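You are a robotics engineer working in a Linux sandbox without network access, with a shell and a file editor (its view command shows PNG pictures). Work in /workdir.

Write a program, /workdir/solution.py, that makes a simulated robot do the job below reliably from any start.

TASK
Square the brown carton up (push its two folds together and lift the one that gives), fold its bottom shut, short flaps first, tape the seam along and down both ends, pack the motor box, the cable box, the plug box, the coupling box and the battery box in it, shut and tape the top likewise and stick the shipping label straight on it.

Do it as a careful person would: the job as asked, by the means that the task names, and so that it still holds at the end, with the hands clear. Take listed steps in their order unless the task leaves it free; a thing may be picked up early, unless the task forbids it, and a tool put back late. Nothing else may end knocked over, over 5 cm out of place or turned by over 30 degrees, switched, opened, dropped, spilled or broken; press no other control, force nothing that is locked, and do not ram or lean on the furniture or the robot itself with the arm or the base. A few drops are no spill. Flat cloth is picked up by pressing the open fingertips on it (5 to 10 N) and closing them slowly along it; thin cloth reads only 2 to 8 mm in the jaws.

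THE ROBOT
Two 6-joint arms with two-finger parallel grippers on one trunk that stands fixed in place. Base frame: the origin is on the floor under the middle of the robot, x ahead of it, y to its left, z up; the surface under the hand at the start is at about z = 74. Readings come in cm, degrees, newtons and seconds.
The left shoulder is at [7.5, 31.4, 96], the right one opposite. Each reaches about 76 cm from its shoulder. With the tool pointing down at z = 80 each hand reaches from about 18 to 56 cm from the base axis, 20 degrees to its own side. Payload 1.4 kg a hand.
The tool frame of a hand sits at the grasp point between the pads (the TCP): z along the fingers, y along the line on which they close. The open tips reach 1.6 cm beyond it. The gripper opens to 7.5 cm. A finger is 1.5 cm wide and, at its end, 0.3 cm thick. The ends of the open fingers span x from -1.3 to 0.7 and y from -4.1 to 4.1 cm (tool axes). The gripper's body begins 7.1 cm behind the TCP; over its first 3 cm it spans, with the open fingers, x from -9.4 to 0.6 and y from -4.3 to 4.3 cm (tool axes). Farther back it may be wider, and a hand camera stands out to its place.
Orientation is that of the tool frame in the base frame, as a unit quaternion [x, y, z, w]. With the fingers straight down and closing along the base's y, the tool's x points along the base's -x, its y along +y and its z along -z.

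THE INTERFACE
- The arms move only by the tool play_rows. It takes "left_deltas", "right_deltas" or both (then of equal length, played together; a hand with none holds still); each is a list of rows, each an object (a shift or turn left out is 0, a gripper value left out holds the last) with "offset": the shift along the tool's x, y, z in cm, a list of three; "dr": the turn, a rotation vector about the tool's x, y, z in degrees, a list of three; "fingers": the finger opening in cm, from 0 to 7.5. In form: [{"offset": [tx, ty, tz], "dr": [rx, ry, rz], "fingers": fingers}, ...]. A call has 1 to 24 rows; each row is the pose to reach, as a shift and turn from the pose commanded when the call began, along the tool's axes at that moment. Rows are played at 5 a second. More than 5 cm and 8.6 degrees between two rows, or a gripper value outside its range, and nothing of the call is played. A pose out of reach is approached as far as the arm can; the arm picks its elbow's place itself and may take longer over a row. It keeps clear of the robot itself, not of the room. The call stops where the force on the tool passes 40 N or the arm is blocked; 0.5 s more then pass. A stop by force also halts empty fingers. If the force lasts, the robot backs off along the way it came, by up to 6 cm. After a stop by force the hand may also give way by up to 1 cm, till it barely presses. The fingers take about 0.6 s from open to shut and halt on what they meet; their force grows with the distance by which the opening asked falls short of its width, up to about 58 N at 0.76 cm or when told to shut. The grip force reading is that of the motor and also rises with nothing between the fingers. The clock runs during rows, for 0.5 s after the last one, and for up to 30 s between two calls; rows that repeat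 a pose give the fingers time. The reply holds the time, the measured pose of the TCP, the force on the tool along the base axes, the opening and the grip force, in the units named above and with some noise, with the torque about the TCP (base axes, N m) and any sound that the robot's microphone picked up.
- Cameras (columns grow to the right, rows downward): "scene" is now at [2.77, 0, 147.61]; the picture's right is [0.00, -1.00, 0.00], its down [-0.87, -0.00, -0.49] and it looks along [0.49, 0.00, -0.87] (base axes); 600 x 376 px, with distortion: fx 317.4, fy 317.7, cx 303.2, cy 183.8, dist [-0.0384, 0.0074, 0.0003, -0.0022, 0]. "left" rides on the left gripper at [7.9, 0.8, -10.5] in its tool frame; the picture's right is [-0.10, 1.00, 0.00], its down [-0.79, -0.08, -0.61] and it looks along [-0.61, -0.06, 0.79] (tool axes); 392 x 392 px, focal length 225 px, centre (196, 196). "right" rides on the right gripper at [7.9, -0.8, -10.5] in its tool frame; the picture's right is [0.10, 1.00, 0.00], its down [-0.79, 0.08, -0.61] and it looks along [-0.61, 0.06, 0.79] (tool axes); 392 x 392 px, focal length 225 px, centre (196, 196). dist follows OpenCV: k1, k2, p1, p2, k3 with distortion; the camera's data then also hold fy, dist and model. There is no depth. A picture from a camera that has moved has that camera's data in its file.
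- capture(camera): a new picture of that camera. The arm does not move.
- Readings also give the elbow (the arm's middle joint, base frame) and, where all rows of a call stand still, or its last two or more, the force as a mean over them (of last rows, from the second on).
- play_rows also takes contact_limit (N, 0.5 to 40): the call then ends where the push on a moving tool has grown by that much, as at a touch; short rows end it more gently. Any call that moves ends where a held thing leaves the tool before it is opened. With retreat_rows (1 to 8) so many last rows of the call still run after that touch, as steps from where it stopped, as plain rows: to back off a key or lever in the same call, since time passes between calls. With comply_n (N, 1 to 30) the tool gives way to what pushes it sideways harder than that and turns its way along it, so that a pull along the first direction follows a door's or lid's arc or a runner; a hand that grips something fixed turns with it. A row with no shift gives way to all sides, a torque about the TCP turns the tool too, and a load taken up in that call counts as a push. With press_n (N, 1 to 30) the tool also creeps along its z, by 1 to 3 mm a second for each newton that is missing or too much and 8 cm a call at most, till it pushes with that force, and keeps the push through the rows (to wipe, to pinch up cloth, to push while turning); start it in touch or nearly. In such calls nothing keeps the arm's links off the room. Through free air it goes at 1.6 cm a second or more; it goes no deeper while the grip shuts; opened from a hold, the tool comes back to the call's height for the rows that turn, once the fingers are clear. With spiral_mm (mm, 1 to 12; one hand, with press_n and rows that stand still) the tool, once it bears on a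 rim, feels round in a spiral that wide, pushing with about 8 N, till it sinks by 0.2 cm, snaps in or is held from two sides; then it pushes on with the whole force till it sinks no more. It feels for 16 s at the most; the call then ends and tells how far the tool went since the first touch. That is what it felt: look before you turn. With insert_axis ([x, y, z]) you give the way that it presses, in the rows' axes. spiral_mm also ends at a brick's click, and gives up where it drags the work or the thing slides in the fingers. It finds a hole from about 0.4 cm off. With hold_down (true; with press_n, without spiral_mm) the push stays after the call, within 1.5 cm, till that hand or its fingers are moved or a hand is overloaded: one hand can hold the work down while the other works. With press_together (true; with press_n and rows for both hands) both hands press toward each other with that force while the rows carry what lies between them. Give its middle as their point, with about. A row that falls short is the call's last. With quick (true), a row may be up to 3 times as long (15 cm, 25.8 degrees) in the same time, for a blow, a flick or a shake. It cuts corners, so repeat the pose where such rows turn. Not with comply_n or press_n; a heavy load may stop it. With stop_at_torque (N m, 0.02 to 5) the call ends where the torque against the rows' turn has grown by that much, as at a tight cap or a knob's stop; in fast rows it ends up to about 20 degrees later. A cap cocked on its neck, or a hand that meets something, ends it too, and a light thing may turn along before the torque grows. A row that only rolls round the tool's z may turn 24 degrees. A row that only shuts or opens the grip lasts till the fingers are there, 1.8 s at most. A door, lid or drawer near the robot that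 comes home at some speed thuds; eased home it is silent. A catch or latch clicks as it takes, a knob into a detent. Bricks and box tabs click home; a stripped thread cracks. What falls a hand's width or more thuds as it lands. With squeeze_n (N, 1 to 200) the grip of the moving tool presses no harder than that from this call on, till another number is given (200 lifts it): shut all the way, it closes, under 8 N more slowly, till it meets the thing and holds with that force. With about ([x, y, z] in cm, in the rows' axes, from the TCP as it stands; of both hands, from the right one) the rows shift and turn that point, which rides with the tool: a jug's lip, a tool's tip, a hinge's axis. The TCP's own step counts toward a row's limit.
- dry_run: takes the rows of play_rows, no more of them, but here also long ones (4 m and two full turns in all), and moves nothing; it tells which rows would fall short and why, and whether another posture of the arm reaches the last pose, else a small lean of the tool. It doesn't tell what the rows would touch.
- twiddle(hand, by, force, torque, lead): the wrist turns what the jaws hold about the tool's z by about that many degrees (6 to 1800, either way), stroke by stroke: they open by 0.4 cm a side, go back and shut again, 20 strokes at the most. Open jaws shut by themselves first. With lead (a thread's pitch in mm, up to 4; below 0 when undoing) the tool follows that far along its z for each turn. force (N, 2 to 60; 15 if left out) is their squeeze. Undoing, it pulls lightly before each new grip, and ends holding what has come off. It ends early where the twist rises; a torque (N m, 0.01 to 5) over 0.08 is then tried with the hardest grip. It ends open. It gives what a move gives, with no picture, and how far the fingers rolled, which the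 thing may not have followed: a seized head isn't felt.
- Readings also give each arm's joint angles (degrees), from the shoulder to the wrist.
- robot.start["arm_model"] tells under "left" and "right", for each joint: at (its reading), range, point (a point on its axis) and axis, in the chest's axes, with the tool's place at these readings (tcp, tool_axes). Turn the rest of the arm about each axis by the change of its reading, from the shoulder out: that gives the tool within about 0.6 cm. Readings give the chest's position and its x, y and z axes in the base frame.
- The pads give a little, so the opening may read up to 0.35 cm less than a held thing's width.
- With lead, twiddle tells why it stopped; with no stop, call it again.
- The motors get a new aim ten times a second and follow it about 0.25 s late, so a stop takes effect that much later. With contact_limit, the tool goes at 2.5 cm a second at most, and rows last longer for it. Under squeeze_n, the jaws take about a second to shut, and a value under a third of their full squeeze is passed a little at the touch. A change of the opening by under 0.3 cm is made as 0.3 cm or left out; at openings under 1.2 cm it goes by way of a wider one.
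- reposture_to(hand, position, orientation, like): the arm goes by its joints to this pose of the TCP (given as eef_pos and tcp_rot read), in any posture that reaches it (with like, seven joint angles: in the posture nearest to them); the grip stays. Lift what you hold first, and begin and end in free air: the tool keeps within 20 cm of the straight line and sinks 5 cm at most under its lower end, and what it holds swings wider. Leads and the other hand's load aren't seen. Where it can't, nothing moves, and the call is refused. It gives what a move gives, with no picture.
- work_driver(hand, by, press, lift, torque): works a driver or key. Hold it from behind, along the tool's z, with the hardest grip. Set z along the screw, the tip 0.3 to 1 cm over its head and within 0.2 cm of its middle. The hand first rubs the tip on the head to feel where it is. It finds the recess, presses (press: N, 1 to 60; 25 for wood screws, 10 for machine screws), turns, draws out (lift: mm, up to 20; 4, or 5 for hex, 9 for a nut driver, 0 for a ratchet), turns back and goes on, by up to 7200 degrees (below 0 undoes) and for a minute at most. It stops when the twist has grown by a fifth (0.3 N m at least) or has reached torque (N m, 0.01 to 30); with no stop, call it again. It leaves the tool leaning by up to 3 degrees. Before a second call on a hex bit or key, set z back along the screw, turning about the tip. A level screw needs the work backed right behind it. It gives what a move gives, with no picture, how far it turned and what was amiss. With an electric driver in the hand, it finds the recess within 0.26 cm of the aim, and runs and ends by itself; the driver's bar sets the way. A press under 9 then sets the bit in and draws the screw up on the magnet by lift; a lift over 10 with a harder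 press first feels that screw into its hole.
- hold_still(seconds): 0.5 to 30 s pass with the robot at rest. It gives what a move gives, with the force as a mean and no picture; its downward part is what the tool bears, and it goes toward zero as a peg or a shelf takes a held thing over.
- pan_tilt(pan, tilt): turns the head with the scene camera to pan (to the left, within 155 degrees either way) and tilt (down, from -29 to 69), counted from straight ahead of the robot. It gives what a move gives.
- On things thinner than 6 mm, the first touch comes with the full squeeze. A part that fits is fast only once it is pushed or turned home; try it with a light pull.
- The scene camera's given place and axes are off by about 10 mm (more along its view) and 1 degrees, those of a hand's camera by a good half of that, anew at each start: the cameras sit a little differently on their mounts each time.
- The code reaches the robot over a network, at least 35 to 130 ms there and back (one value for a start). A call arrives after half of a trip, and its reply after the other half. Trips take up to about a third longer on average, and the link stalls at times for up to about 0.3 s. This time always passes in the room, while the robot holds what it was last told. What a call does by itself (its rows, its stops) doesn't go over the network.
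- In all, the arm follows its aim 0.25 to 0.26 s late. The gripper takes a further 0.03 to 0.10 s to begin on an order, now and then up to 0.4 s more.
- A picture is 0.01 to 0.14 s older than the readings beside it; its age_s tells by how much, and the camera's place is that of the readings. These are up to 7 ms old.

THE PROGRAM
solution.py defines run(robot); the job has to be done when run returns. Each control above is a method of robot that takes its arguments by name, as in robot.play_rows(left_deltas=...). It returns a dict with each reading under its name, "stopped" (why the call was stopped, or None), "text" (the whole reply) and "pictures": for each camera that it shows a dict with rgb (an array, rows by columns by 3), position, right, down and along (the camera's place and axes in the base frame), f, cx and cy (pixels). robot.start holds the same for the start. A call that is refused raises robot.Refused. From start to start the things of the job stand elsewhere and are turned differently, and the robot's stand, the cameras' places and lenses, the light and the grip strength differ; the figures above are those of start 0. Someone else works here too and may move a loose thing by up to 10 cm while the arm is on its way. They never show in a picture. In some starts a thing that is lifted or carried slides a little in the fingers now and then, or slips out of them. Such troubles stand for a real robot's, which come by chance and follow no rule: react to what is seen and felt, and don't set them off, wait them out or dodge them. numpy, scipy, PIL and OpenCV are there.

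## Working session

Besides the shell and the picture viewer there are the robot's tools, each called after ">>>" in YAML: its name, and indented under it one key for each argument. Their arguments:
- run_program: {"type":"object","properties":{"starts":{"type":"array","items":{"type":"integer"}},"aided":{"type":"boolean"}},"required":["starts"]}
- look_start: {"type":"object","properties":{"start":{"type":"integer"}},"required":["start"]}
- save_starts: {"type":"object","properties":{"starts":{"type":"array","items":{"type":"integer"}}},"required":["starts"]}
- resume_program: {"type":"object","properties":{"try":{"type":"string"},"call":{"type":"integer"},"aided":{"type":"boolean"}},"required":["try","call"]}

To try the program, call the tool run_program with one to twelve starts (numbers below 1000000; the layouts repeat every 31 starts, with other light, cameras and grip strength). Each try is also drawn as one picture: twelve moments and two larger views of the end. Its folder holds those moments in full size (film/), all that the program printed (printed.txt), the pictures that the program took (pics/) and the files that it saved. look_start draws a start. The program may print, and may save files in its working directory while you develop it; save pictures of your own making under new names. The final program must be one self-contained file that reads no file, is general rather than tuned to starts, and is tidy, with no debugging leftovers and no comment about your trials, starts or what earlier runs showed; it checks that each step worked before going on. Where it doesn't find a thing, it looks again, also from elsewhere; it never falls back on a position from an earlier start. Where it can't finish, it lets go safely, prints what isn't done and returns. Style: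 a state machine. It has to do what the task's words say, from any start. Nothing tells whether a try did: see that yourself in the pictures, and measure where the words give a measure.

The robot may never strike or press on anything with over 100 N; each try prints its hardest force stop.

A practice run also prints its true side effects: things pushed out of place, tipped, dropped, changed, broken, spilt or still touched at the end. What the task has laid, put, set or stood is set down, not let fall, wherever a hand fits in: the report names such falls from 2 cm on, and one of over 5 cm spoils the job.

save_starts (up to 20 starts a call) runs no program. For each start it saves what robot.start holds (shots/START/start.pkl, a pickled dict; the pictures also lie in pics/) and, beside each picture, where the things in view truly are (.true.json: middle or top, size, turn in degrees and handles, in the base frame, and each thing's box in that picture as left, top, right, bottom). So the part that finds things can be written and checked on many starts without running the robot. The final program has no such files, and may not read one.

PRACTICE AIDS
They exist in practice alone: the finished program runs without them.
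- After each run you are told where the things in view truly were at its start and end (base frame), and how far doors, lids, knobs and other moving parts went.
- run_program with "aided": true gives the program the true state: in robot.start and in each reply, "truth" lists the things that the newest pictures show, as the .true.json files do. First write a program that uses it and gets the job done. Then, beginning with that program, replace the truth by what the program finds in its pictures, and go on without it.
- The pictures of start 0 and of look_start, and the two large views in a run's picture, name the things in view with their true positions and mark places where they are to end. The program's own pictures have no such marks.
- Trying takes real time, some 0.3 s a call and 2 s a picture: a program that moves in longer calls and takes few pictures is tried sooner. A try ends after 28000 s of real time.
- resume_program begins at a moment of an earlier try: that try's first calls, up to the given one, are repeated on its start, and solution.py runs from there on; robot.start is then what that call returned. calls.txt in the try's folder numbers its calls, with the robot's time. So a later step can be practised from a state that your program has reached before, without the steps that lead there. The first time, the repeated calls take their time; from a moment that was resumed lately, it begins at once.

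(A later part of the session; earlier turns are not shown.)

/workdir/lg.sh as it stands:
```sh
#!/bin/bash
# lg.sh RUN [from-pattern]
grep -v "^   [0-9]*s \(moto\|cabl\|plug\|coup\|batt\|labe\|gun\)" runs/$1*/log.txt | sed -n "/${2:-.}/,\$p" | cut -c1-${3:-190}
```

```bash
cd /workdir; sed -n 260,366p new/job.py
```

```text
        rig.settle("left")
        rig.follow({"left": path[2:]}, step=1, push={"left": [-3 * Z] * (len(path) - 3) + [NONE]})
        bench.note(name, goal)

    # Making the carton

    def squaring(self):
        """Poses and pushes for the hands that open the carton and bend it past square, and the carton's place after them."""
        x, y, yaw, corner = self.bench.carton
        F = flat(x, y, yaw)
        keys = [key for key in self.SQUARING if key[0] > corner + 5 or key[0] > 90]
        keys = [(corner if corner > 10 else 0, 4, 0, *keys[0][3:5], 28, 0)] + keys

        def plan(along, shift, pitch):
            poses, pushes = {h: [] for h in HANDS}, {h: [] for h in HANDS}
            for angle, force, share, depth, rise, *leans in keys:
                r = 17 - depth * (angle > 90)
                points = (vec(along, 12.3 - rise * cos(angle), 0.1 + rise * sin(angle)),
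                          vec(along, -11.8 - r * cos(angle) - 0.15 * depth, max(r * sin(angle) - depth * (angle <= 90) - 0.3, 0.1)))
                for h, p, lean in zip(HANDS, points, leans):
                    poses[h].append(F @ tip(p - share * shift * Y, turn(Y, -pitch) @ tool(vec(0, -SIDE[h] * sin(lean), -cos(lean)), -X)))
                    pushes[h].append(F[:3, :3] @ unit(points[1] - points[0]) * SIDE[h] * force - 2 * Z * (p[2] < 0.2))
            for h in HANDS:
                out = F[:3, 1] * SIDE[h]
                poses[h] = [pose(1.6 * out + z * Z) @ poses[h][0] for z in (5, 1.2, 0)] + poses[h] + [pose(7 * out + 2 * Z) @ poses[h][-1]]
                pushes[h] = [NONE, NONE, -1.5 * Z] + pushes[h] + [NONE]
            return poses, pushes
        options = []
        for along, shift in itertools.product((0, -3, 3), (0, 5, 10)):
            plans = [(*plan(along, shift, pitch), 0.3 * abs(pitch)) for pitch in (0, 10, -10, 20, -20, 30)]
            rated = {h: max(((self.rig.rate(h, poses[h], 0, ["carton", "gun", *BOXES]) - cost, poses[h], pushes[h]) for poses, pushes, cost in plans),
                            key=first) for h in HANDS}
            place = apply(F, -shift * Y)
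            options.append((min(r[0] for r in rated.values()) - abs(along) - 0.5 * abs(place[1]), rated, (*place[:2], yaw)))
        _, rated, place = max(options, key=first)
        return {h: rated[h][1] for h in HANDS}, {h: rated[h][2] for h in HANDS}, place

    def square(self):
        """Push the folds together, lift the right one, and bend the walls past square so that they stay."""
        bench, rig = self.bench, self.rig
        bench.look("carton")
        poses, pushes, place = self.squaring()

        def go(part, step=1.2):
            rig.follow({h: poses[h][part] for h in HANDS}, step=step, deg=4, push={h: pushes[h][part] for h in HANDS})
        bench.approach({h: poses[h][0] for h in HANDS}, dict.fromkeys(HANDS, 0))
        go(slice(1, 2))
        rig.settle(*HANDS)
        go(slice(2, 4), 0.3)
        go(slice(4, -3))
        rig.wait(3)
        go(slice(-3, None))
        bench.note_carton((*place, 87))
        rig.park()
        for corner in (87, 45, 5):
            bench.note_carton((*place, corner))
            if bench.spot(self.eyes.capture("scene"), "carton"):
                break
        if not 78 < bench.carton[3] < 102:
            raise Trouble("its corners stand at %.0f degrees" % bench.carton[3])
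        return "turn_over"

    def clamping(self, half, stations):
        """Poses and pushes that lead the carton between the backs of two fingers, and how well the arms can take them.

        A station gives the point midway between the fingers, the direction of the left one from there, and their spin about that line.
        Each finger touches with one corner of its tip, so that the carton is free to swing."""
        start, stop = stations[0], stations[-1]
        weight = sum(WEIGHT[name] for name in self.packed)
        squeeze, lift = 6.5 + 0.5 * weight, 0.45 * weight
        keys = ([(start[0] + 3 * Z, *start[1:], 3, 0, 0), (*start, 1.5, 0, 0), (*start, 0, 0, 0), (*start, 0, squeeze, 0)]
                + [(*station, 0, squeeze, lift) for station in stations[1:-1]] + [(*stop, 0, squeeze, 0), (*stop, 0.3, 0, 0), (*stop, 4, 0, 0)])

        def way(h, angle):
            poses, pushes = [], []
            for p, line, spin, clear, inward, upward in keys:
                out = SIDE[h] * line
                R = turn(line, angle + spin) @ tool(np.cross(line, Z) * cos(38) - out * sin(38), -Z - 0.15 * out)
                poses.append(tip(p + out * (half + clear) - 0.55 * R[:, 0], R))
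                pushes.append(upward * Z - inward * out)
            return self.rig.rate(h, poses, 0, ["carton", *self.packed]), poses, pushes
        ways = {h: max((way(h, angle) for angle in range(0, 160, 5)), key=first) for h in HANDS}
        return min(w[0] for w in ways.values()), ways

    def clamp(self, rate, ways):
        rig = self.rig
        if rate < -15:
            raise Trouble("the hands cannot get at the carton's sides")
        self.bench.approach({h: ways[h][1][0] for h in HANDS}, dict.fromkeys(HANDS, 0))
        rig.follow({h: ways[h][1][1:2] for h in HANDS})
        rig.settle(*HANDS)
        for part, step in ((slice(2, 4), 0.5), (slice(4, -2), 0.9), (slice(-2, None), 1.5)):
            rig.follow({h: ways[h][1][part] for h in HANDS}, step=step, deg=4, push={h: ways[h][2][part] for h in HANDS})

    def swing(self, half, start, stop, foot, ahead):
        """Lift the carton off its middle, so that its weight swings it over, and tip it down over the edge that hangs lowest.

        start and stop are stations. That edge ends foot behind the point held; it is first put down farther ahead than that."""
        way, height = np.cross(stop[1], Z), stop[0][2] - TABLE
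        arc = [stop[0] + way * (ahead - foot + foot * cos(t) - height * sin(t)) + Z * (foot * sin(t) + height * (cos(t) - 1) + 0.1)
               for t in np.linspace(bearing((height, foot)) - 3, 0, 6)]
        top = vec(*start[0][:2], TABLE + 20)
        rise = [(start[0] * (1 - t) + top * t, *start[1:]) for t in (0, 0.5, 1)]
        self.clamp(*self.clamping(half, rise + [(p, *stop[1:]) for p in [vec(*arc[0][:2], top[2]), *arc, stop[0]]]))

    def move_carton(self, place):
        """Bring the standing carton to its place, held by its long or its short walls as the arms can, and give its frame."""
```

```bash
cd /workdir; cat new/rig.py new/bench.py
```

```text
class Rig:
    """The robot's arms, driven by true poses in the base frame.

    The joints are soft, so each command leads its goal by what friction, the load and the wanted push will take."""
    STIFFNESS = np.radians([80, 80, 80, 10, 10, 10])
    FRICTION, DRAG = vec(0.47, 0.33, 0.42, 0.9, 0.9, 0.9), vec(0.14, 0.14, 0.15, 0.6, 0.6, 0.6)
    SAG = vec(0, 0.08, 0.3, 0, 0, 0)
    FLEX, PLAY = vec(0, 0.08, 0.1, 0.35, 0.35, 0.3), vec(0.15, 0.1, 0.03, 0.08, 0.12, 0.05)
    MOST_GIVE = 9.0
    PARKED = vec(-50, 0, 110, 60, 90, 0)

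    def __init__(self, robot):
        self.robot = robot
        chest = np.array(robot.start["chest position"], float)
        self.arm = {h: Arm(robot.start["arm_model"][h], chest) for h in HANDS}
        self.room = Room(self.arm)
        self.bias, self.slack, self.trim = ({h: np.zeros(6) for h in HANDS} for _ in range(3))
        self.push = {h: NONE for h in HANDS}
        self.point = {h: TIP for h in HANDS}
        self.load = {h: (0.0, NONE) for h in HANDS}
        self.motors, self.angles, self.now, self.opening = {}, {}, {}, {}
        self.read(robot.start)
        self.goal, self.sent = dict(self.angles), dict(self.motors)
        self.unsure = set(HANDS)

    def read(self, reply):
        for h in HANDS:
            if h + "_joint angles" in reply:
                self.motors[h] = np.array(reply[h + "_joint angles"], float)[Arm.USED] + self.bias[h]
                self.angles[h] = self.motors[h] + self.give(h, self.motors[h])
                self.now[h] = self.arm[h].fk(self.angles[h])
                self.opening[h] = reply[h + "_opening"]
        return reply

    def correct(self, hand, bias):
        """From now on take the joints to lie this far from their readings."""
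        arm, change = self.arm[hand], bias - self.bias[hand]
        arm.lo, arm.hi = arm.lo + change, arm.hi + change
        for angles in (self.bias, self.motors, self.angles, self.goal, self.sent):
            angles[hand] = angles[hand] + change
        self.now[hand] = arm.fk(self.angles[hand])

    def aimed(self, hand):
        return self.arm[hand].fk(self.goal[hand])

    def lag(self, hand):
        """How far the hand's working point is from its goal."""
        return apply(self.now[hand], self.point[hand]) - apply(self.aimed(hand), self.point[hand])

    def carry(self, hand, balls=(), weight=0.0, centre=NONE, point=TIP):
        """Take note of what the hand holds, in the tool's axes; by default, nothing."""
        self.room.held[hand] = np.reshape(balls, (-1, 4))
        self.load[hand], self.point[hand] = (weight, centre), point

    def burden(self, hand, q):
        """The joint torques that bear the load."""
        arm, (weight, centre) = self.arm[hand], self.load[hand]
        return arm.torques(q, apply(arm.fk(q), centre), weight * Z)

    def weight(self, hand, q):
        """The joint torques that bear the arm itself and the load."""
        arm = self.arm[hand]
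        own = arm.torques(q, apply(arm.fk(q), (-2, 0, -11)), 7.5 * Z) + arm.torques(q, arm.joints(q)[1:3].mean(0), 18 * Z) * (0, 1, 1, 0, 0, 0)
        return own + self.burden(hand, q)

    def give(self, hand, q):
        """How far the links lie from the motors' angles: they bend under the weight and trail by their play."""
        return -self.FLEX * self.weight(hand, q) - self.PLAY * self.slack[hand]

    def lead(self, hand, q, push):
        """The joint command that holds the arm at q while it pushes with this force, or with as much as the joints are let to give."""
        arm = self.arm[hand]
        torque = arm.torques(q, apply(arm.fk(q), self.point[hand]), push)
        torque /= max(1, np.abs(torque / self.STIFFNESS).max() / self.MOST_GIVE)
        friction = (self.FRICTION + self.DRAG * np.abs(torque + self.weight(hand, q))) * self.slack[hand]
        ahead = (torque + self.burden(hand, q)) / self.STIFFNESS + friction - self.SAG - self.give(hand, q) + self.trim[hand]
        q = np.clip(q + ahead, arm.lo + 0.5, arm.hi - 0.5)
        straight = max(0, 4 - arm.bend + self.bias[hand][2] - q[2])
        return q + straight * vec(0, -0.5, 1, -0.5, 0, 0)

    def play(self, commands, fingers=None, **options):
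        """Send joint commands as rows, with rows put between where a step is too long."""
        def told(h, q):
            return self.arm[h].fk(q - self.bias[h])
        rows = {h: [self.sent[h]] for h in commands}
        for ends in zip(*commands.values()):
            steps = [gap(told(h, rows[h][-1]), told(h, q)) for h, q in zip(commands, ends)]
            n = max(1, math.ceil(max(max(d / 4.6, a / 8.0) for d, a in steps)))
            for h, q in zip(commands, ends):
                rows[h] += list(np.linspace(rows[h][-1], q, n + 1)[1:])
        for i in range(1, len(next(iter(rows.values()))), 24):
            deltas = {}
            for h, path in rows.items():
                steps = [inv(told(h, self.sent[h])) @ told(h, q) for q in path[i:i + 24]]
                grip = {"fingers": float(fingers[h])} if fingers and h in fingers else {}
                deltas[h + "_deltas"] = [dict(grip, offset=D[:3, 3].tolist(), dr=rotvec(D[:3, :3]).tolist()) for D in steps]
            try:
                reply = self.read(self.robot.play_rows(**deltas, **options))
                why = reply["stopped"] or next(("%s: %s" % item for item in reply.items() if "out of reach" in item[0]), None)
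            except self.robot.Refused as refusal:
                why = str(refusal)
            for h, path in rows.items():
                self.sent[h] = path[i:i + 24][-1]
                if why:
                    self.sent[h], self.goal[h] = self.motors[h], self.angles[h]
                    self.slack[h], self.trim[h], self.push[h] = np.zeros(6), np.zeros(6), NONE
                    self.unsure.add(h)
            if why:
                raise Trouble("a move was cut short (%s)" % why)

    def run(self, angles, pushes=None, fingers=None, **options):
        """Lead the arms through these joint angles, one row each."""
        commands = {h: [] for h in angles}
        for h, path in angles.items():
            for i, q in enumerate(path):
                self.slack[h] = np.clip(self.slack[h] + (q - self.goal[h]) / 0.25, -1, 1)
                self.trim[h] = self.trim[h] * np.exp(-np.abs(q - self.goal[h]) / 3)
                self.goal[h], self.push[h] = q, pushes[h][i] if pushes else NONE
                commands[h].append(self.lead(h, q, self.push[h]))
        self.play(commands, fingers, **options)

    def solve(self, hand, T):
        q, margin = self.arm[hand].ik(T)
        if margin < -4:
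            raise Trouble("the %s hand cannot reach %s" % (hand, T[:3, 3].round()))
        return q

    def follow(self, paths, step=1.5, deg=5.0, push=None, fingers=None, **options):
        """Go straight through way poses, the hands in time with each other. push gives a force for all poses or for each."""
        angles, pushes = {h: [] for h in paths}, {h: [] for h in paths}
        last = {h: (self.aimed(h), self.push[h]) for h in paths}
        for i in range(len(next(iter(paths.values())))):
            ends = {h: (paths[h][i], np.broadcast_to(push[h], (len(paths[h]), 3))[i] if push else NONE) for h in paths}
            sizes = [(*gap(last[h][0], ends[h][0]), np.linalg.norm(ends[h][1] - last[h][1])) for h in paths]
            n = max(1, math.ceil(max(max(d / step, a / deg, f / 3) for d, a, f in sizes) - 1e-6))
            for h, t in itertools.product(paths, np.arange(1, n + 1) / n):
                angles[h].append(self.solve(h, blend(last[h][0], ends[h][0], t)))
                pushes[h].append(last[h][1] * (1 - t) + ends[h][1] * t)
            last = ends
        self.run(angles, pushes, fingers, **options)

    def press(self, forces):
        """Change the push of the hands where they are."""
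        self.follow({h: [self.aimed(h)] for h in forces}, push=forces)

    def gauge(self, hand, opening, skip=(), alone=True):
        other = OTHER[hand]
        return self.room.gauge(hand, opening, None if alone else self.room.balls(other, self.goal[other], self.opening[other]), skip)

    def rate(self, hand, poses, opening=0.0, skip=()):
        """How well the arm can take these poses: 24 when far from its joints' limits and 2 cm clear of things, below 0 if it cannot."""
        Q = []
        margin = 20
        for T in poses:
            q, spare = self.arm[hand].ik(T)
            Q.append(q)
            margin = min(margin, spare)
            if margin < 0:
                return margin - 100
        gaps = self.gauge(hand, opening, skip)(np.array(Q))
        clear = 10 * min(gaps[:, 2:].min(), gaps[..., 1:].min(), 2)
        return min(margin, clear) * (1 + max(margin, clear) / 100)

    def travel(self, goals, fingers=None):
        """Bring the hands to these poses or joint angles by clear ways, together where they keep apart."""
        goals = {h: g if g.ndim == 1 else self.solve(h, g) for h, g in goals.items()}
        rows = {}
        for h, q in goals.items():
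            gaps = self.gauge(h, max(self.opening[h], (fingers or {}).get(h, 0)), alone=len(goals) == 2)
            rows[h] = self.pace(h, self.room.way(h, self.goal[h], q, gaps))
        if len(rows) == 2:
            n = max(len(r) for r in rows.values())
            rows = {h: np.vstack([r] + [r[-1]] * (n - len(r))) for h, r in rows.items()}
            apart = self.apart(rows["left"], rows["right"])
            if apart.min() < min(4, apart[0] - 0.5, apart[-1] - 0.5):
                for h in HANDS if self.apart(rows["left"][0], goals["right"]).min() < 4 else HANDS[::-1]:
                    self.travel({h: goals[h]}, fingers)
                return
        self.run(rows, fingers=fingers)

    def apart(self, left, right, opening=7.5):
        """The gap between the arms, for each pair of their sets of angles."""
        left, right = np.broadcast_arrays(left, right)
        return self.room.gauge("left", opening, self.room.balls("right", right, opening))(left)[..., -1].min(1)

    def pace(self, hand, corners):
        """Rows along a way that start and stop gently."""
        Q = np.vstack([corners[0]] + [self.room.line(a, b, 1.0)[1:] for a, b in zip(corners, corners[1:])])
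        _, tcp, R = self.arm[hand].frames(Q)
        turned = np.degrees(Rot.from_matrix(R[:-1].transpose(0, 2, 1) @ R[1:]).magnitude())
        along = np.append(0, np.cumsum(np.maximum(np.linalg.norm(np.diff(tcp, axis=0), axis=1) / 3.8, turned / 6.5) + 1e-6))
        n = math.ceil(along[-1]) + 2
        speed = np.minimum(np.minimum(np.arange(n) + 1, n - np.arange(n)) / 3, 1)
        return np.column_stack([np.interp(np.cumsum(speed) / speed.sum() * along[-1], along, q) for q in Q.T])

    def settle(self, *hands):
        """In free air, take out what is left between the goal and the pose reached."""
        for _ in range(3):
            commands = {}
            for h in (h for h in hands if np.linalg.norm(self.lag(h)) > 0.2):
                error = self.goal[h] - self.angles[h]
                behind, past = error * self.slack[h] >= 0, (error * self.slack[h] < 0) & (np.abs(error) > 0.3)
                self.trim[h] = self.trim[h] + np.where(behind | past, error, 0) * 0.8
                self.slack[h] = np.where(past, -np.sign(self.slack[h]), self.slack[h])
                commands[h] = [self.lead(h, self.goal[h], self.push[h])] * 2
            if commands:
                self.play(commands)

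    def reach(self, goals, fingers=None):
        self.travel(goals, fingers)
        self.settle(*goals)

    def grip(self, hand, opening, rows=3, **options):
        """The arm is told to move by a hair: told to stand still as it lets go, the robot would drop the command's lead."""
        self.play({hand: [self.sent[hand] + 0.02] * rows}, {hand: opening}, **options)

    def wait(self, seconds):
        self.read(self.robot.hold_still(seconds=seconds))

    def park(self, *hands):
        """Put the arms aside, out of the head's view. There a command that has got out of step is set anew."""
        goals = {h: self.PARKED for h in hands or HANDS if np.abs(self.goal[h] - self.PARKED).max() > 1}
        if goals:
            self.travel(goals)
        for h in self.unsure.intersection(hands or HANDS):
            q = self.sent[h] - self.bias[h]
            T = self.arm[h].fk(q)
            self.read(self.robot.reposture_to(hand=h, position=T[:3, 3].tolist(), orientation=Rot.from_matrix(T[:3, :3]).as_quat().tolist(),
                                              like=np.insert(q, 2, 0).tolist()))
            self.unsure.remove(h)

    def back_off(self, hand):
        """Stop pushing and move up and away from whatever the hand is near."""
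        gaps = self.gauge(hand, self.opening[hand], alone=False)
        self.goal[hand] = self.angles[hand]
        steps = [2 * unit(d) for d in itertools.product((-1, 0, 1), (-1, 0, 1), (0, 1)) if any(d)]
        path = [self.now[hand]]
        for _ in range(10):
            poses = [pose(step) @ path[-1] for step in steps]
            Q, margins = zip(*(self.arm[hand].ik(T) for T in poses))
            crowding = np.maximum(3 - gaps(np.array(Q)), 0).max(1).sum(1)
            best = int(np.argmin(crowding - 0.3 * np.array(steps)[:, 2] + 100 * (np.array(margins) < 0)))
            if margins[best] < 0 or not crowding.any():
                break
            path.append(poses[best])
            if not crowding[best]:
                break
        self.follow({hand: path})


class Bench:
    """Keeps track of the things on the table, picks them up and sets them down."""
    LOOKOUTS = {"left": ((35, 35), (55, 35), (60, 12), (30, 12)), "right": ((38, -38), (62, -35), (50, -12))}

    def __init__(self, robot):
        self.rig = Rig(robot)
        self.eyes = Eyes(self.rig)
        self.room = self.rig.room
        self.place, self.seen = {}, []
        self.hold = None
        self.stance, self.carton = "lying", None

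    def blocks(self, name, T):
        return [block(T, self.eyes.size[name])] if name in BOXES else gun_blocks(T) if name == "gun" else feeder_blocks(T)

    def note(self, name, T):
        self.place[name] = T
        self.room.things[name] = self.blocks(name, T)

    def shape(self, values):
        return lying_blocks(values) if self.stance == "lying" else standing_blocks(values, self.stance)

    def note_carton(self, values, stance=None):
        self.stance, self.carton = stance or self.stance, vec(*values)
        self.room.things["carton"] = self.shape(self.carton)

    def note_flaps(self, **angles):
        self.note_carton([*self.carton[:4]] + [angles.get(flap, now) for flap, now in zip(FLAPS, self.carton[4:])])

    def frame(self):
        return lying(*self.carton) if self.stance == "lying" else standing(self.carton, self.stance)

    def spot(self, pic, name, anywhere=True):
        """Look for a thing in the picture, first where it was, and note it if it is there."""
        if name == "carton":
            spread = (3, 3, 8, 20) if self.stance == "lying" else (3, 3, 8, 2) + (8,) * 4
            values = self.eyes.carton(pic, self.shape, self.carton, spread, anywhere)
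            if values is not None:
                self.note_carton(values)
            return values is not None
        T = self.eyes.thing(pic, name, self.place[name]) if name in self.place else None
        if T is None and anywhere:
            T = self.eyes.thing(pic, name, taken=self.room.blocks(("table", "trunk", "unknown", name)))
        if T is not None:
            self.note(name, T)
        return T is not None

    def look(self, *names):
        """Look over the table with the arms aside. What the head misses of the things named, a hand looks for."""
        self.rig.park()
        pic = self.eyes.capture("scene")
        self.seen = [name for name in dict.fromkeys(("carton", *names, *self.place)) if self.spot(pic, name)]
        for name in (name for name in names if name not in self.seen):
            hand = "right" if name in ("gun", "label") else "left"
            last = self.frame() if name == "carton" else self.place.get(name)
            targets = ([] if last is None else [last[:2, 3]]) + list(self.LOOKOUTS[hand])
            views = (pic for p in targets for pic in self.eyes.views(hand, vec(*p, TABLE + 3), 2))
            if not any(self.spot(pic, name) for pic in views):
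                raise Trouble("the %s is not to be seen" % name)
        return self.frame()

    def approach(self, goals, fingers):
        """Bring the hands near the carton, and see that it is still where it was."""
        before = self.carton
        self.rig.reach(goals, fingers)
        if not self.spot(self.eyes.capture("scene"), "carton", False) or gap(flat(*before[:3]), flat(*self.carton[:3]))[0] > 1:
            raise Trouble("the carton is no longer where it was")
        self.note_carton(before)

    def confirm(self, hand, name):
        """The pose of a thing as a hand sees it from near by; it must still be about where it was."""
        before = self.place[name]
        if not self.spot(self.eyes.capture(hand), name) or np.any(np.array(gap(before, self.place[name])) > (2, 15)):
            raise Trouble("the %s is no longer where it was" % name)
        return self.place[name]

    def pick(self, hand, name, grip, width, squeeze, way=None):
        """Grip a thing after a close look. grip is the tool's pose in the thing's frame, way the shift from which it comes in."""
        rig = self.rig
        way = -7 * grip[:3, 2] if way is None else way
        opening = min(width + 3.3, 7.5) if width else 5.5
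        rig.reach({hand: self.place[name] @ pose(way) @ grip}, {hand: opening})
        T = self.confirm(hand, name)
        rig.follow({hand: [T @ pose(0.55 * way) @ grip]})
        rig.settle(hand)
        rig.follow({hand: [T @ grip]}, step=1)
        rig.grip(hand, 0, 6, squeeze_n=squeeze)
        if abs(rig.opening[hand] + 0.1 - width) > 0.55:
            rig.grip(hand, opening)
            rig.follow({hand: [T @ pose(way) @ grip]})
            raise Trouble("the fingers have missed the %s" % name)
        if width:
            del self.room.things[name]
            self.carry(hand, name, grip, self.place.pop(name))
            rig.follow({hand: [up(T @ grip, 0.8), up(T @ pose(0.3 * way) @ grip, 3)]}, step=1)

    def carry(self, hand, name, grip, source):
        self.hold = (hand, name, grip, source)
        balls, centre, point = (GUN_BALLS, 2.5 * X, ROLLER) if name == "gun" else (box_balls(self.eyes.size[name]), NONE, NONE)
        B = inv(grip)
        self.rig.carry(hand, placed(B, balls), WEIGHT[name], apply(B, centre), apply(B, point))

    def regauge(self, most):
        """See how the thing sits in the fingers now, and give that grip. It may have moved by most (cm, degrees)."""
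        hand, name, grip, source = self.hold
        seen = self.eyes.held(hand, name, grip)
        if seen is not None:
            self.carry(hand, name, seen, source)
            if np.any(np.array(gap(grip, seen)) > most):
                raise Trouble("the %s has slid in the fingers" % name)
        return self.hold[2]

    def lower(self, T):
        """Set the held thing down at T, from just above, and open the fingers a little."""
        rig = self.rig
        hand, name, grip, _ = self.hold
        rig.follow({hand: [up(T @ grip, 1.2)]}, step=1)
        rig.settle(hand)
        rig.follow({hand: [T @ grip]}, step=0.4)
        rig.carry(hand)
        rig.press({hand: -Z})
        self.hold = None
        rig.grip(hand, min(rig.opening[hand] + 0.9, 7.5))

    def put(self, T):
        """Set the held thing down on the table."""
        rig = self.rig
        hand, name, grip, _ = self.hold
        rig.travel({hand: up(T @ pose(-2 * grip[:3, 2]) @ grip, 3)})
        self.lower(T)
        self.note(name, T)
        rig.grip(hand, min(rig.opening[hand] + 1.5, 7.5), 2)
        rig.follow({hand: [back(T @ grip, 6)]})

    def let_go(self):
        """After trouble: set down what is held, back off and put the arms aside."""
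        rig = self.rig
        if self.hold:
            hand, name, _, source = self.hold
            if rig.opening[hand] > 1:
                rig.back_off(hand)
                self.put(source)
            self.hold = None
            self.note(name, source)
        for h in HANDS:
            rig.carry(h)
            rig.grip(h, max(rig.opening[h], 1.5), 2)
            rig.back_off(h)
        rig.park()
```

```bash
cd /workdir; ./lg.sh 088_start38 "tape_bottom" ; echo ------; ./lg.sh 088_start34 "tape_bottom"; ls runs/088_start38 runs/088_start38/film; cat new/dev.py
```

```text
[331 t=580] tape_bottom cpu48
   333s carton [ 43   0 -30  93  51  94  49  78]  q0.85
   334s carton [ 43   0 -30  93  51  95  48  78]  q0.85
   336H gun(37 -46 35)e(2.0 1.0 0.0 3) q0.80
   347 held gun [ 0.2 -0.1  0. ] [-0.2  1.  -0.5] q0.89
   374s carton [ 43   0 -30  94  90  90  90  90]  q0.66
   375 taped [-7.  1.  0. -1.  1.  2.  2. -1.  2.  1.  0.]
Could not tape the bottom: the tape does not hold the whole seam.
[380 t=683] tape_bottom cpu53
------
[300 t=512] tape_bottom cpu49
   302s carton [ 43   0 -32  93  53  96  53  91]  q0.84
   303s carton [ 43   0 -33  93  53  96  53  91]  q0.82
   308H gun(44 -49 34)e(-0.4 -0.2 0.0 0) q0.90
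   321 held gun [0.3 0.  0.2] [-0.1  3.2  0. ] q0.92
   !! call 339 short {'right': (array([ 90.,   7.,   0., 112., -18., 129., -27.]), array([ 18.3,  17.5, 108.2]))}
Could not tape the bottom: a move was cut short (right hand out of reach, approached as far as the arm can: row 14 (row 14: the arm would meet the other arm; short by 0.4 cm and 1.0 degrees)
   !! call 340 short {'right': (array([ 90.,   7.,   0., 112., -17., 128., -26.]), array([ 18.2,  17.5, 108.1]))}
   !! call 341 short {'right': (array([ 90.,   7.,   0., 112., -17., 128., -26.]), array([ 18.2,  17.5, 108.1]))}
   !! call 342 short {'right': (array([ 90.,   7.,   0., 112., -17., 128., -26.]), array([ 18.2,  17.5, 108.1]))}
[343 t=592] tape_bottom cpu54
   !! call 344 short {'right': (array([ 90.,   6.,   0., 111., -17., 129., -26.]), array([ 18.3,  17.4, 109. ]))}
Could not tape the bottom: a move was cut short (right hand out of reach, approached as far as the arm can: row 1 (row 1: the arm would meet the other arm; short by 0.7 cm and 2.0 degrees)).
   !! call 345 short {'right': (array([ 90.,   6.,   0., 111., -17., 129., -26.]), array([ 18.3,  17.4, 109.2]))}
   !! call 346 short {'right': (array([ 90.,   6.,   0., 111., -17., 129., -26.]), array([ 18.3,  17.4, 109.2]))}
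   !! call 347 short {'right': (array([ 90.,   6.,   0., 111., -17., 129., -26.]), array([ 18.3,  17.4, 109.2]))}
[348 t=609] tape_bottom cpu66
runs/088_start38:
calls.txt
film
film.png
log.txt
log3.pkl
moves.pkl
pics
printed.txt
sights.pkl
solution.py

runs/088_start38/film:
00_0s.png
01_51s.png
02_117s.png
03_186s.png
04_292s.png
05_381s.png
06_428s.png
07_461s.png
08_536s.png
09_586s.png
10_678s.png
11_683s.png


# ---- development only ----
import pickle, glob, io, time, traceback
np.set_printoptions(precision=1, suppress=True, linewidth=170)
import builtins
def print(*a, **k):
    s = ' '.join(str(x) for x in a)
    with open('log.txt', 'a') as f: f.write(s + '\n')
    if s[0] == '[': builtins.print(s.split(' cpu')[0].replace(' t=', '/')[1:].replace('] ', ' '), end='; ')
    elif s[0] != ' ' or '!!' in s: builtins.print(s)
class Proxy:
    def __init__(s, robot):
        s._r, s.n, s.t, s.truth, s.last = robot, 0, robot.start.get('time_s', 0), {}, robot.start
    def __getattr__(s, k):
        f = getattr(s._r, k)
        if k in ('start', 'Refused'): return f
        def call(**a):
            s.n += 1
            r = f(**a); s.t = r.get('time_s', s.t)
            if 'left_force' in r: s.last = r
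            if r.get('pictures'): s.truth = {t['name']: t for t in r.get('truth') or []}
            if r.get('stopped'): print('   !! call', s.n, 'stopped:', r['stopped'])
            if any('out of reach' in k for k in r): print('   !! call', s.n, 'short', {h: (vec(*r[h + '_joint angles']).round(), vec(*r[h + '_eef_pos'])) for h in HANDS if h + '_deltas' in a})
            h = str(r.get('heard', ''))
            if h.replace('rip', '').replace('snap', '').strip(', '): print('   !! call', s.n, 'heard', h[:80])
            return r
        return call
class Pick(pickle.Pickler):
    def persistent_id(s, o):
        if isinstance(o, Proxy): return 'robot'
        if isinstance(o, type) and o.__name__ in ('Job', 'Bench', 'Rig', 'Room', 'Eyes', 'Arm'): return o.__name__
def dump(job):
    b = io.BytesIO(); Pick(b, 4).dump(job); return b.getvalue()
def undump(data, robot):
    class U(pickle.Unpickler):
        def persistent_load(s, k): return robot if k == 'robot' else globals()[k]
    return U(io.BytesIO(data)).load()
def key(r): return np.array([r['time_s'] / 3, *r['left_joint angles'], *r['right_joint angles']])
def checkpoint(job, tag):
    job.rig.wait(0.5); r = job.rig.robot
    with open('log3.pkl', 'ab') as f: pickle.dump((key(r.last), r.n, dump(job)), f)
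    print('[%d t=%.0f] %s' % (r.n, r.t, tag), flush=True)
def restore(robot):
    best = (0.25, None)
    for p in sorted(glob.glob('/workdir/runs/*/log3.pkl'))[::-1][:40]:
        with open(p, 'rb') as f:
            while True:
                try: k, n, data = pickle.load(f)
                except EOFError: break
                d = np.abs(k - key(robot.start)).max()
                if d < best[0] - 1e-9: best = (d, n, data)
    robot.n = best[1]
    with open('log3.pkl', 'ab') as f: pickle.dump((key(robot.start), *best[1:]), f)
    return undump(best[2], robot)
def true_carton(T):
    th = 90; B = 'brown carton '
    for s in ('left', 'right', 'back'):
        if B + s + ' wall' in T: th = T[B + s + ' wall']['now']; th = 180 - th if s == 'back' else th
    d, n = vec(-cos(th), sin(th), 0), vec(sin(th), cos(th), 0)
    a, b = [], []
    for s, w in {'front': -8.5 * d - 0.15 * Y, 'back': 8.5 * d + 0.15 * Y, 'left': 12 * X + 0.17 * n, 'right': -12 * X - 0.17 * n}.items():
        k = B + s + ' wall' if s != 'front' else B[:-1]
        if k in T: a.append(w); b.append(T[k]['centre'])
        for e, sg in (('top', 1), ('bottom', -1)):
            k = B + s + ' ' + e + ' flap'
            if k in T: a.append(w + Z * sg * (4.7 if s in ('left', 'right') else 5.1)); b.append(T[k]['pivot'])
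    a, b = np.array(a), np.array(b, float)
    if len(a) < 3 or np.linalg.svd(a - a.mean(0))[1][1] < 1: return None, th
    R = Rot.align_vectors(b - b.mean(0), a - a.mean(0))[0].as_matrix()
    return pose(b.mean(0) - R @ a.mean(0), R), th
def diff(b, name):
    T = b.rig.robot.truth
    if name == 'carton':
        F, th = true_carton(T); C = b.frame(); s = 'carton %s' % b.carton.round(0).astype(int)
        if F is not None: s += ' e%s %.0f tilt%.0f th%.0f' % (C[:3, 3] - F[:3, 3], wrap(bearing(C[:3, 0]) - bearing(F[:3, 0]), 180), np.degrees(np.arccos(np.abs(F[2, :3]).max().clip(0, 1))), th)
        return s + ' ' + ' '.join('%s%.0f' % (''.join(w[0] for w in n.split()[2:4]), t['now']) for n, t in sorted(T.items()) if n.endswith('flap') and abs(t['now']) > 4)
    t = T.get({'gun': 'red tape gun', 'label': 'shipping label'}.get(name, name + ' box')); P = b.place[name]
    s = '%s(%.0f %.0f %.0f)' % (name[:4], *P[:2, 3], bearing(P[:3, 0]))
    return s + ('e(%.1f %.1f %.1f %.0f)' % (*(P[:3, 3] - t['centre']), wrap(bearing(P[:3, 0]) - t['yaw'], 90)) if t else '')
SCORES = []; _match = match
def match(*a):
    r = _match(*a); SCORES.append(r[0]); return r
_spot = Bench.spot
def spot(b, pic, name, anywhere=True):
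    ok = _spot(b, pic, name, anywhere); hand = pic.hand is not None
    s = (diff(b, name) if ok else name + ' UNSEEN') + ' q%.2f' % max(SCORES or [0]); SCORES.clear()
    last = globals().setdefault('LAST', {})
    now = (ok, hand, (b.carton[:3] if name == 'carton' else b.place[name][:2, 3]) if ok else 0)
    if name not in last or last[name][:2] != now[:2] or np.abs(last[name][2] - now[2]).max() > 0.5 or name == 'carton' and anywhere:
        print('   %d%s %s' % (b.rig.robot.n, 'H' if hand else 's', s))
    last[name] = now
    with open('sights.pkl', 'ab') as f: pickle.dump((b.rig.robot.n, name, ok, pic.T, b.stance, b.carton, dict(b.place)), f)
    return ok
Bench.spot = spot
_held = Eyes.held
def held(e, hand, name, grip):
    g = _held(e, hand, name, grip)
    print('   %d held' % e.rig.robot.n, name, '-' if g is None else '%s %s' % ((inv(g) @ grip)[:3, 3], rotvec((inv(g) @ grip)[:3, :3])), 'q%.2f' % max(SCORES)); SCORES.clear()
    return g
Eyes.held = held
def show(g, tag='', hands=HANDS):
    print('   %d' % g.robot.n, tag, ' | '.join('%s %s lag%s F%s' % (h[0], apply(g.now[h], g.point[h]), g.lag(h), vec(*g.robot.last[h + '_force']).round()) for h in hands))
def run(robot):
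    robot = Proxy(robot)
    job = restore(robot) if robot.t > 0 else Job(robot)
    globals().get('patch', lambda job: None)(job)
    step = Job.step
    class Stop(Exception): pass
    def stepped(job):
        checkpoint(job, job.state + ' cpu%.0f' % time.process_time())
        if job.state == STOP or sum(int(v) for v in job.failures.values()) >= before + MAXFAIL: raise Stop
        step(job)
    before = sum(int(v) for v in job.failures.values())
    Job.step = stepped
    try: job.run()
    except Stop: pass
_play = Rig.play
def play(g, commands, fingers=None, **o):
    _play(g, commands, fingers, **o)
    with open('moves.pkl', 'ab') as f:
        for h, c in commands.items(): pickle.dump(dict(n=g.robot.n, h=h, rows=np.array(c), motors=g.motors[h], goal=g.goal[h], angles=g.angles[h], slack=g.slack[h], trim=g.trim[h], push=g.push[h], load=g.load[h][0], lag=g.lag(h), F=g.robot.last[h + '_force']), f)
Rig.play = play
_taped = Eyes.taped
def taped(e, pic, points, across):
    blue = sample(pic.tint[..., 1], pic.project(points[:, None] + np.outer((-5.5, 5.5, -1.2, 0, 1.2), across)))
    print('   %d taped' % e.rig.robot.n, (100 * (blue[:, :2].min(1) - blue[:, 2:].min(1))).round())
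    return _taped(e, pic, points, across)
Eyes.taped = taped
```

```bash
cd /workdir; sed -n 325,382p runs/088_start38/calls.txt | cut -c1-200; cat exp/t1.py; cat mv.py
```

```text
325 576.1 s hold_still
326 578.1 s play_rows
327 579.3 s play_rows
328 580.3 s hold_still
329 585.7 s play_rows
330 585.8 s capture
331 586.2 s capture
332 590.7 s play_rows
333 590.8 s capture
334 592.1 s play_rows
335 593.5 s play_rows
336 595.3 s play_rows
337 597.0 s play_rows
338 602.9 s play_rows
339 605.5 s play_rows
340 606.5 s play_rows
341 607.5 s play_rows
342 608.5 s play_rows
343 608.5 s capture
344 608.8 s capture
345 611.8 s play_rows
346 612.9 s play_rows
347 615.3 s play_rows
348 617.7 s play_rows
349 621.4 s play_rows
350 625.5 s play_rows
351 628.7 s play_rows
352 632.5 s play_rows
353 635.5 s play_rows
354 639.2 s play_rows
355 640.2 s play_rows
356 641.2 s play_rows
357 643.0 s play_rows
358 644.4 s play_rows
359 647.8 s play_rows
360 650.6 s play_rows
361 656.0 s play_rows
362 662.0 s play_rows
363 666.8 s play_rows
364 668.2 s play_rows
365 669.4 s play_rows
366 670.1 s play_rows
367 671.3 s play_rows
368 672.3 s play_rows
369 673.6 s play_rows
370 677.9 s play_rows
371 678.0 s capture
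372 678.4 s capture
373 679.5 s play_rows
374 680.3 s play_rows
375 681.3 s play_rows
376 682.0 s play_rows
377 683.1 s hold_still
def patch(job):
    e=job.eyes
    if not hasattr(e,'teal'): e.teal={n:Picture(job.rig.robot.capture(camera=n)['pictures'][n]).teal for n in ('scene','left','right')}
    globals()['JOB']=job
_follow=Rig.follow
def follow(g,paths,**k):
    b=JOB.bench
    if k.get('deg')!=3: return _follow(g,paths,**k)
    for T,F in zip(paths['right'],k['push']['right']) if SPLIT else [(None,None)]:
        pass
        _follow(g,{'right':[T]},step=1,deg=3,push={'right':[F]}) if SPLIT else _follow(g,paths,**k)
        JOB.eyes.capture('scene'); t=g.robot.truth.get('red tape gun'); S=inv(up(b.frame(),LID)); G=g.now['right']@inv(b.hold[2]); s=''
        if t:
            c=vec(*t['centre']); d=unit(t['handles'][0]-c); d0=G[:3,:3]@unit(vec(-9.3,-1.7,0)); w=np.cross(d0,d)
            P=S@pose(c,turn(w,math.degrees(math.asin(np.linalg.norm(w))))@G[:3,:3]); s='true %s %.0f'%(apply(P,(14.1,-5,0)),math.degrees(math.atan2(-P[2,0],-P[0,0])))
        t=g.robot.truth.get('brown carton inside')
        print('  ',g.robot.n,'aim',apply(S,apply(g.aimed('right'),g.point['right'])),S[:3,:3]@g.push['right'],'read',apply(S@G,ROLLER),s,'F',(S[:3,:3]@g.robot.last['right_force']).round(),g.robot.last.get("heard"),t and (t['top'],t['yaw']))
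Rig.follow=follow
SPLIT=True
import pickle,sys,glob,numpy as np
np.set_printoptions(precision=2,suppress=True,linewidth=170)
def load(r):
    out=[]
    for p in glob.glob('runs/%s*/moves.pkl'%r):
        with open(p,'rb') as f:
            while True:
                try: out.append(pickle.load(f))
                except EOFError: break
    return out
if __name__=='__main__':
    M=load(sys.argv[1])
    for h in ('left','right'):
        m=[x for x in M if x['h']==h and not np.any(x['push']) and x['load']==0]
        E=np.array([x['rows'][-1]-x['motors'] for x in m]); S=np.array([x['slack'] for x in m])
        print(h,len(m))
        for j in range(6):
            a,b=E[S[:,j]>0.99,j],E[S[:,j]<-0.99,j]
            print(j,'+',len(a),np.percentile(a,(10,30,50,70,90)),'-',len(b),np.percentile(b,(10,30,50,70,90)))
```

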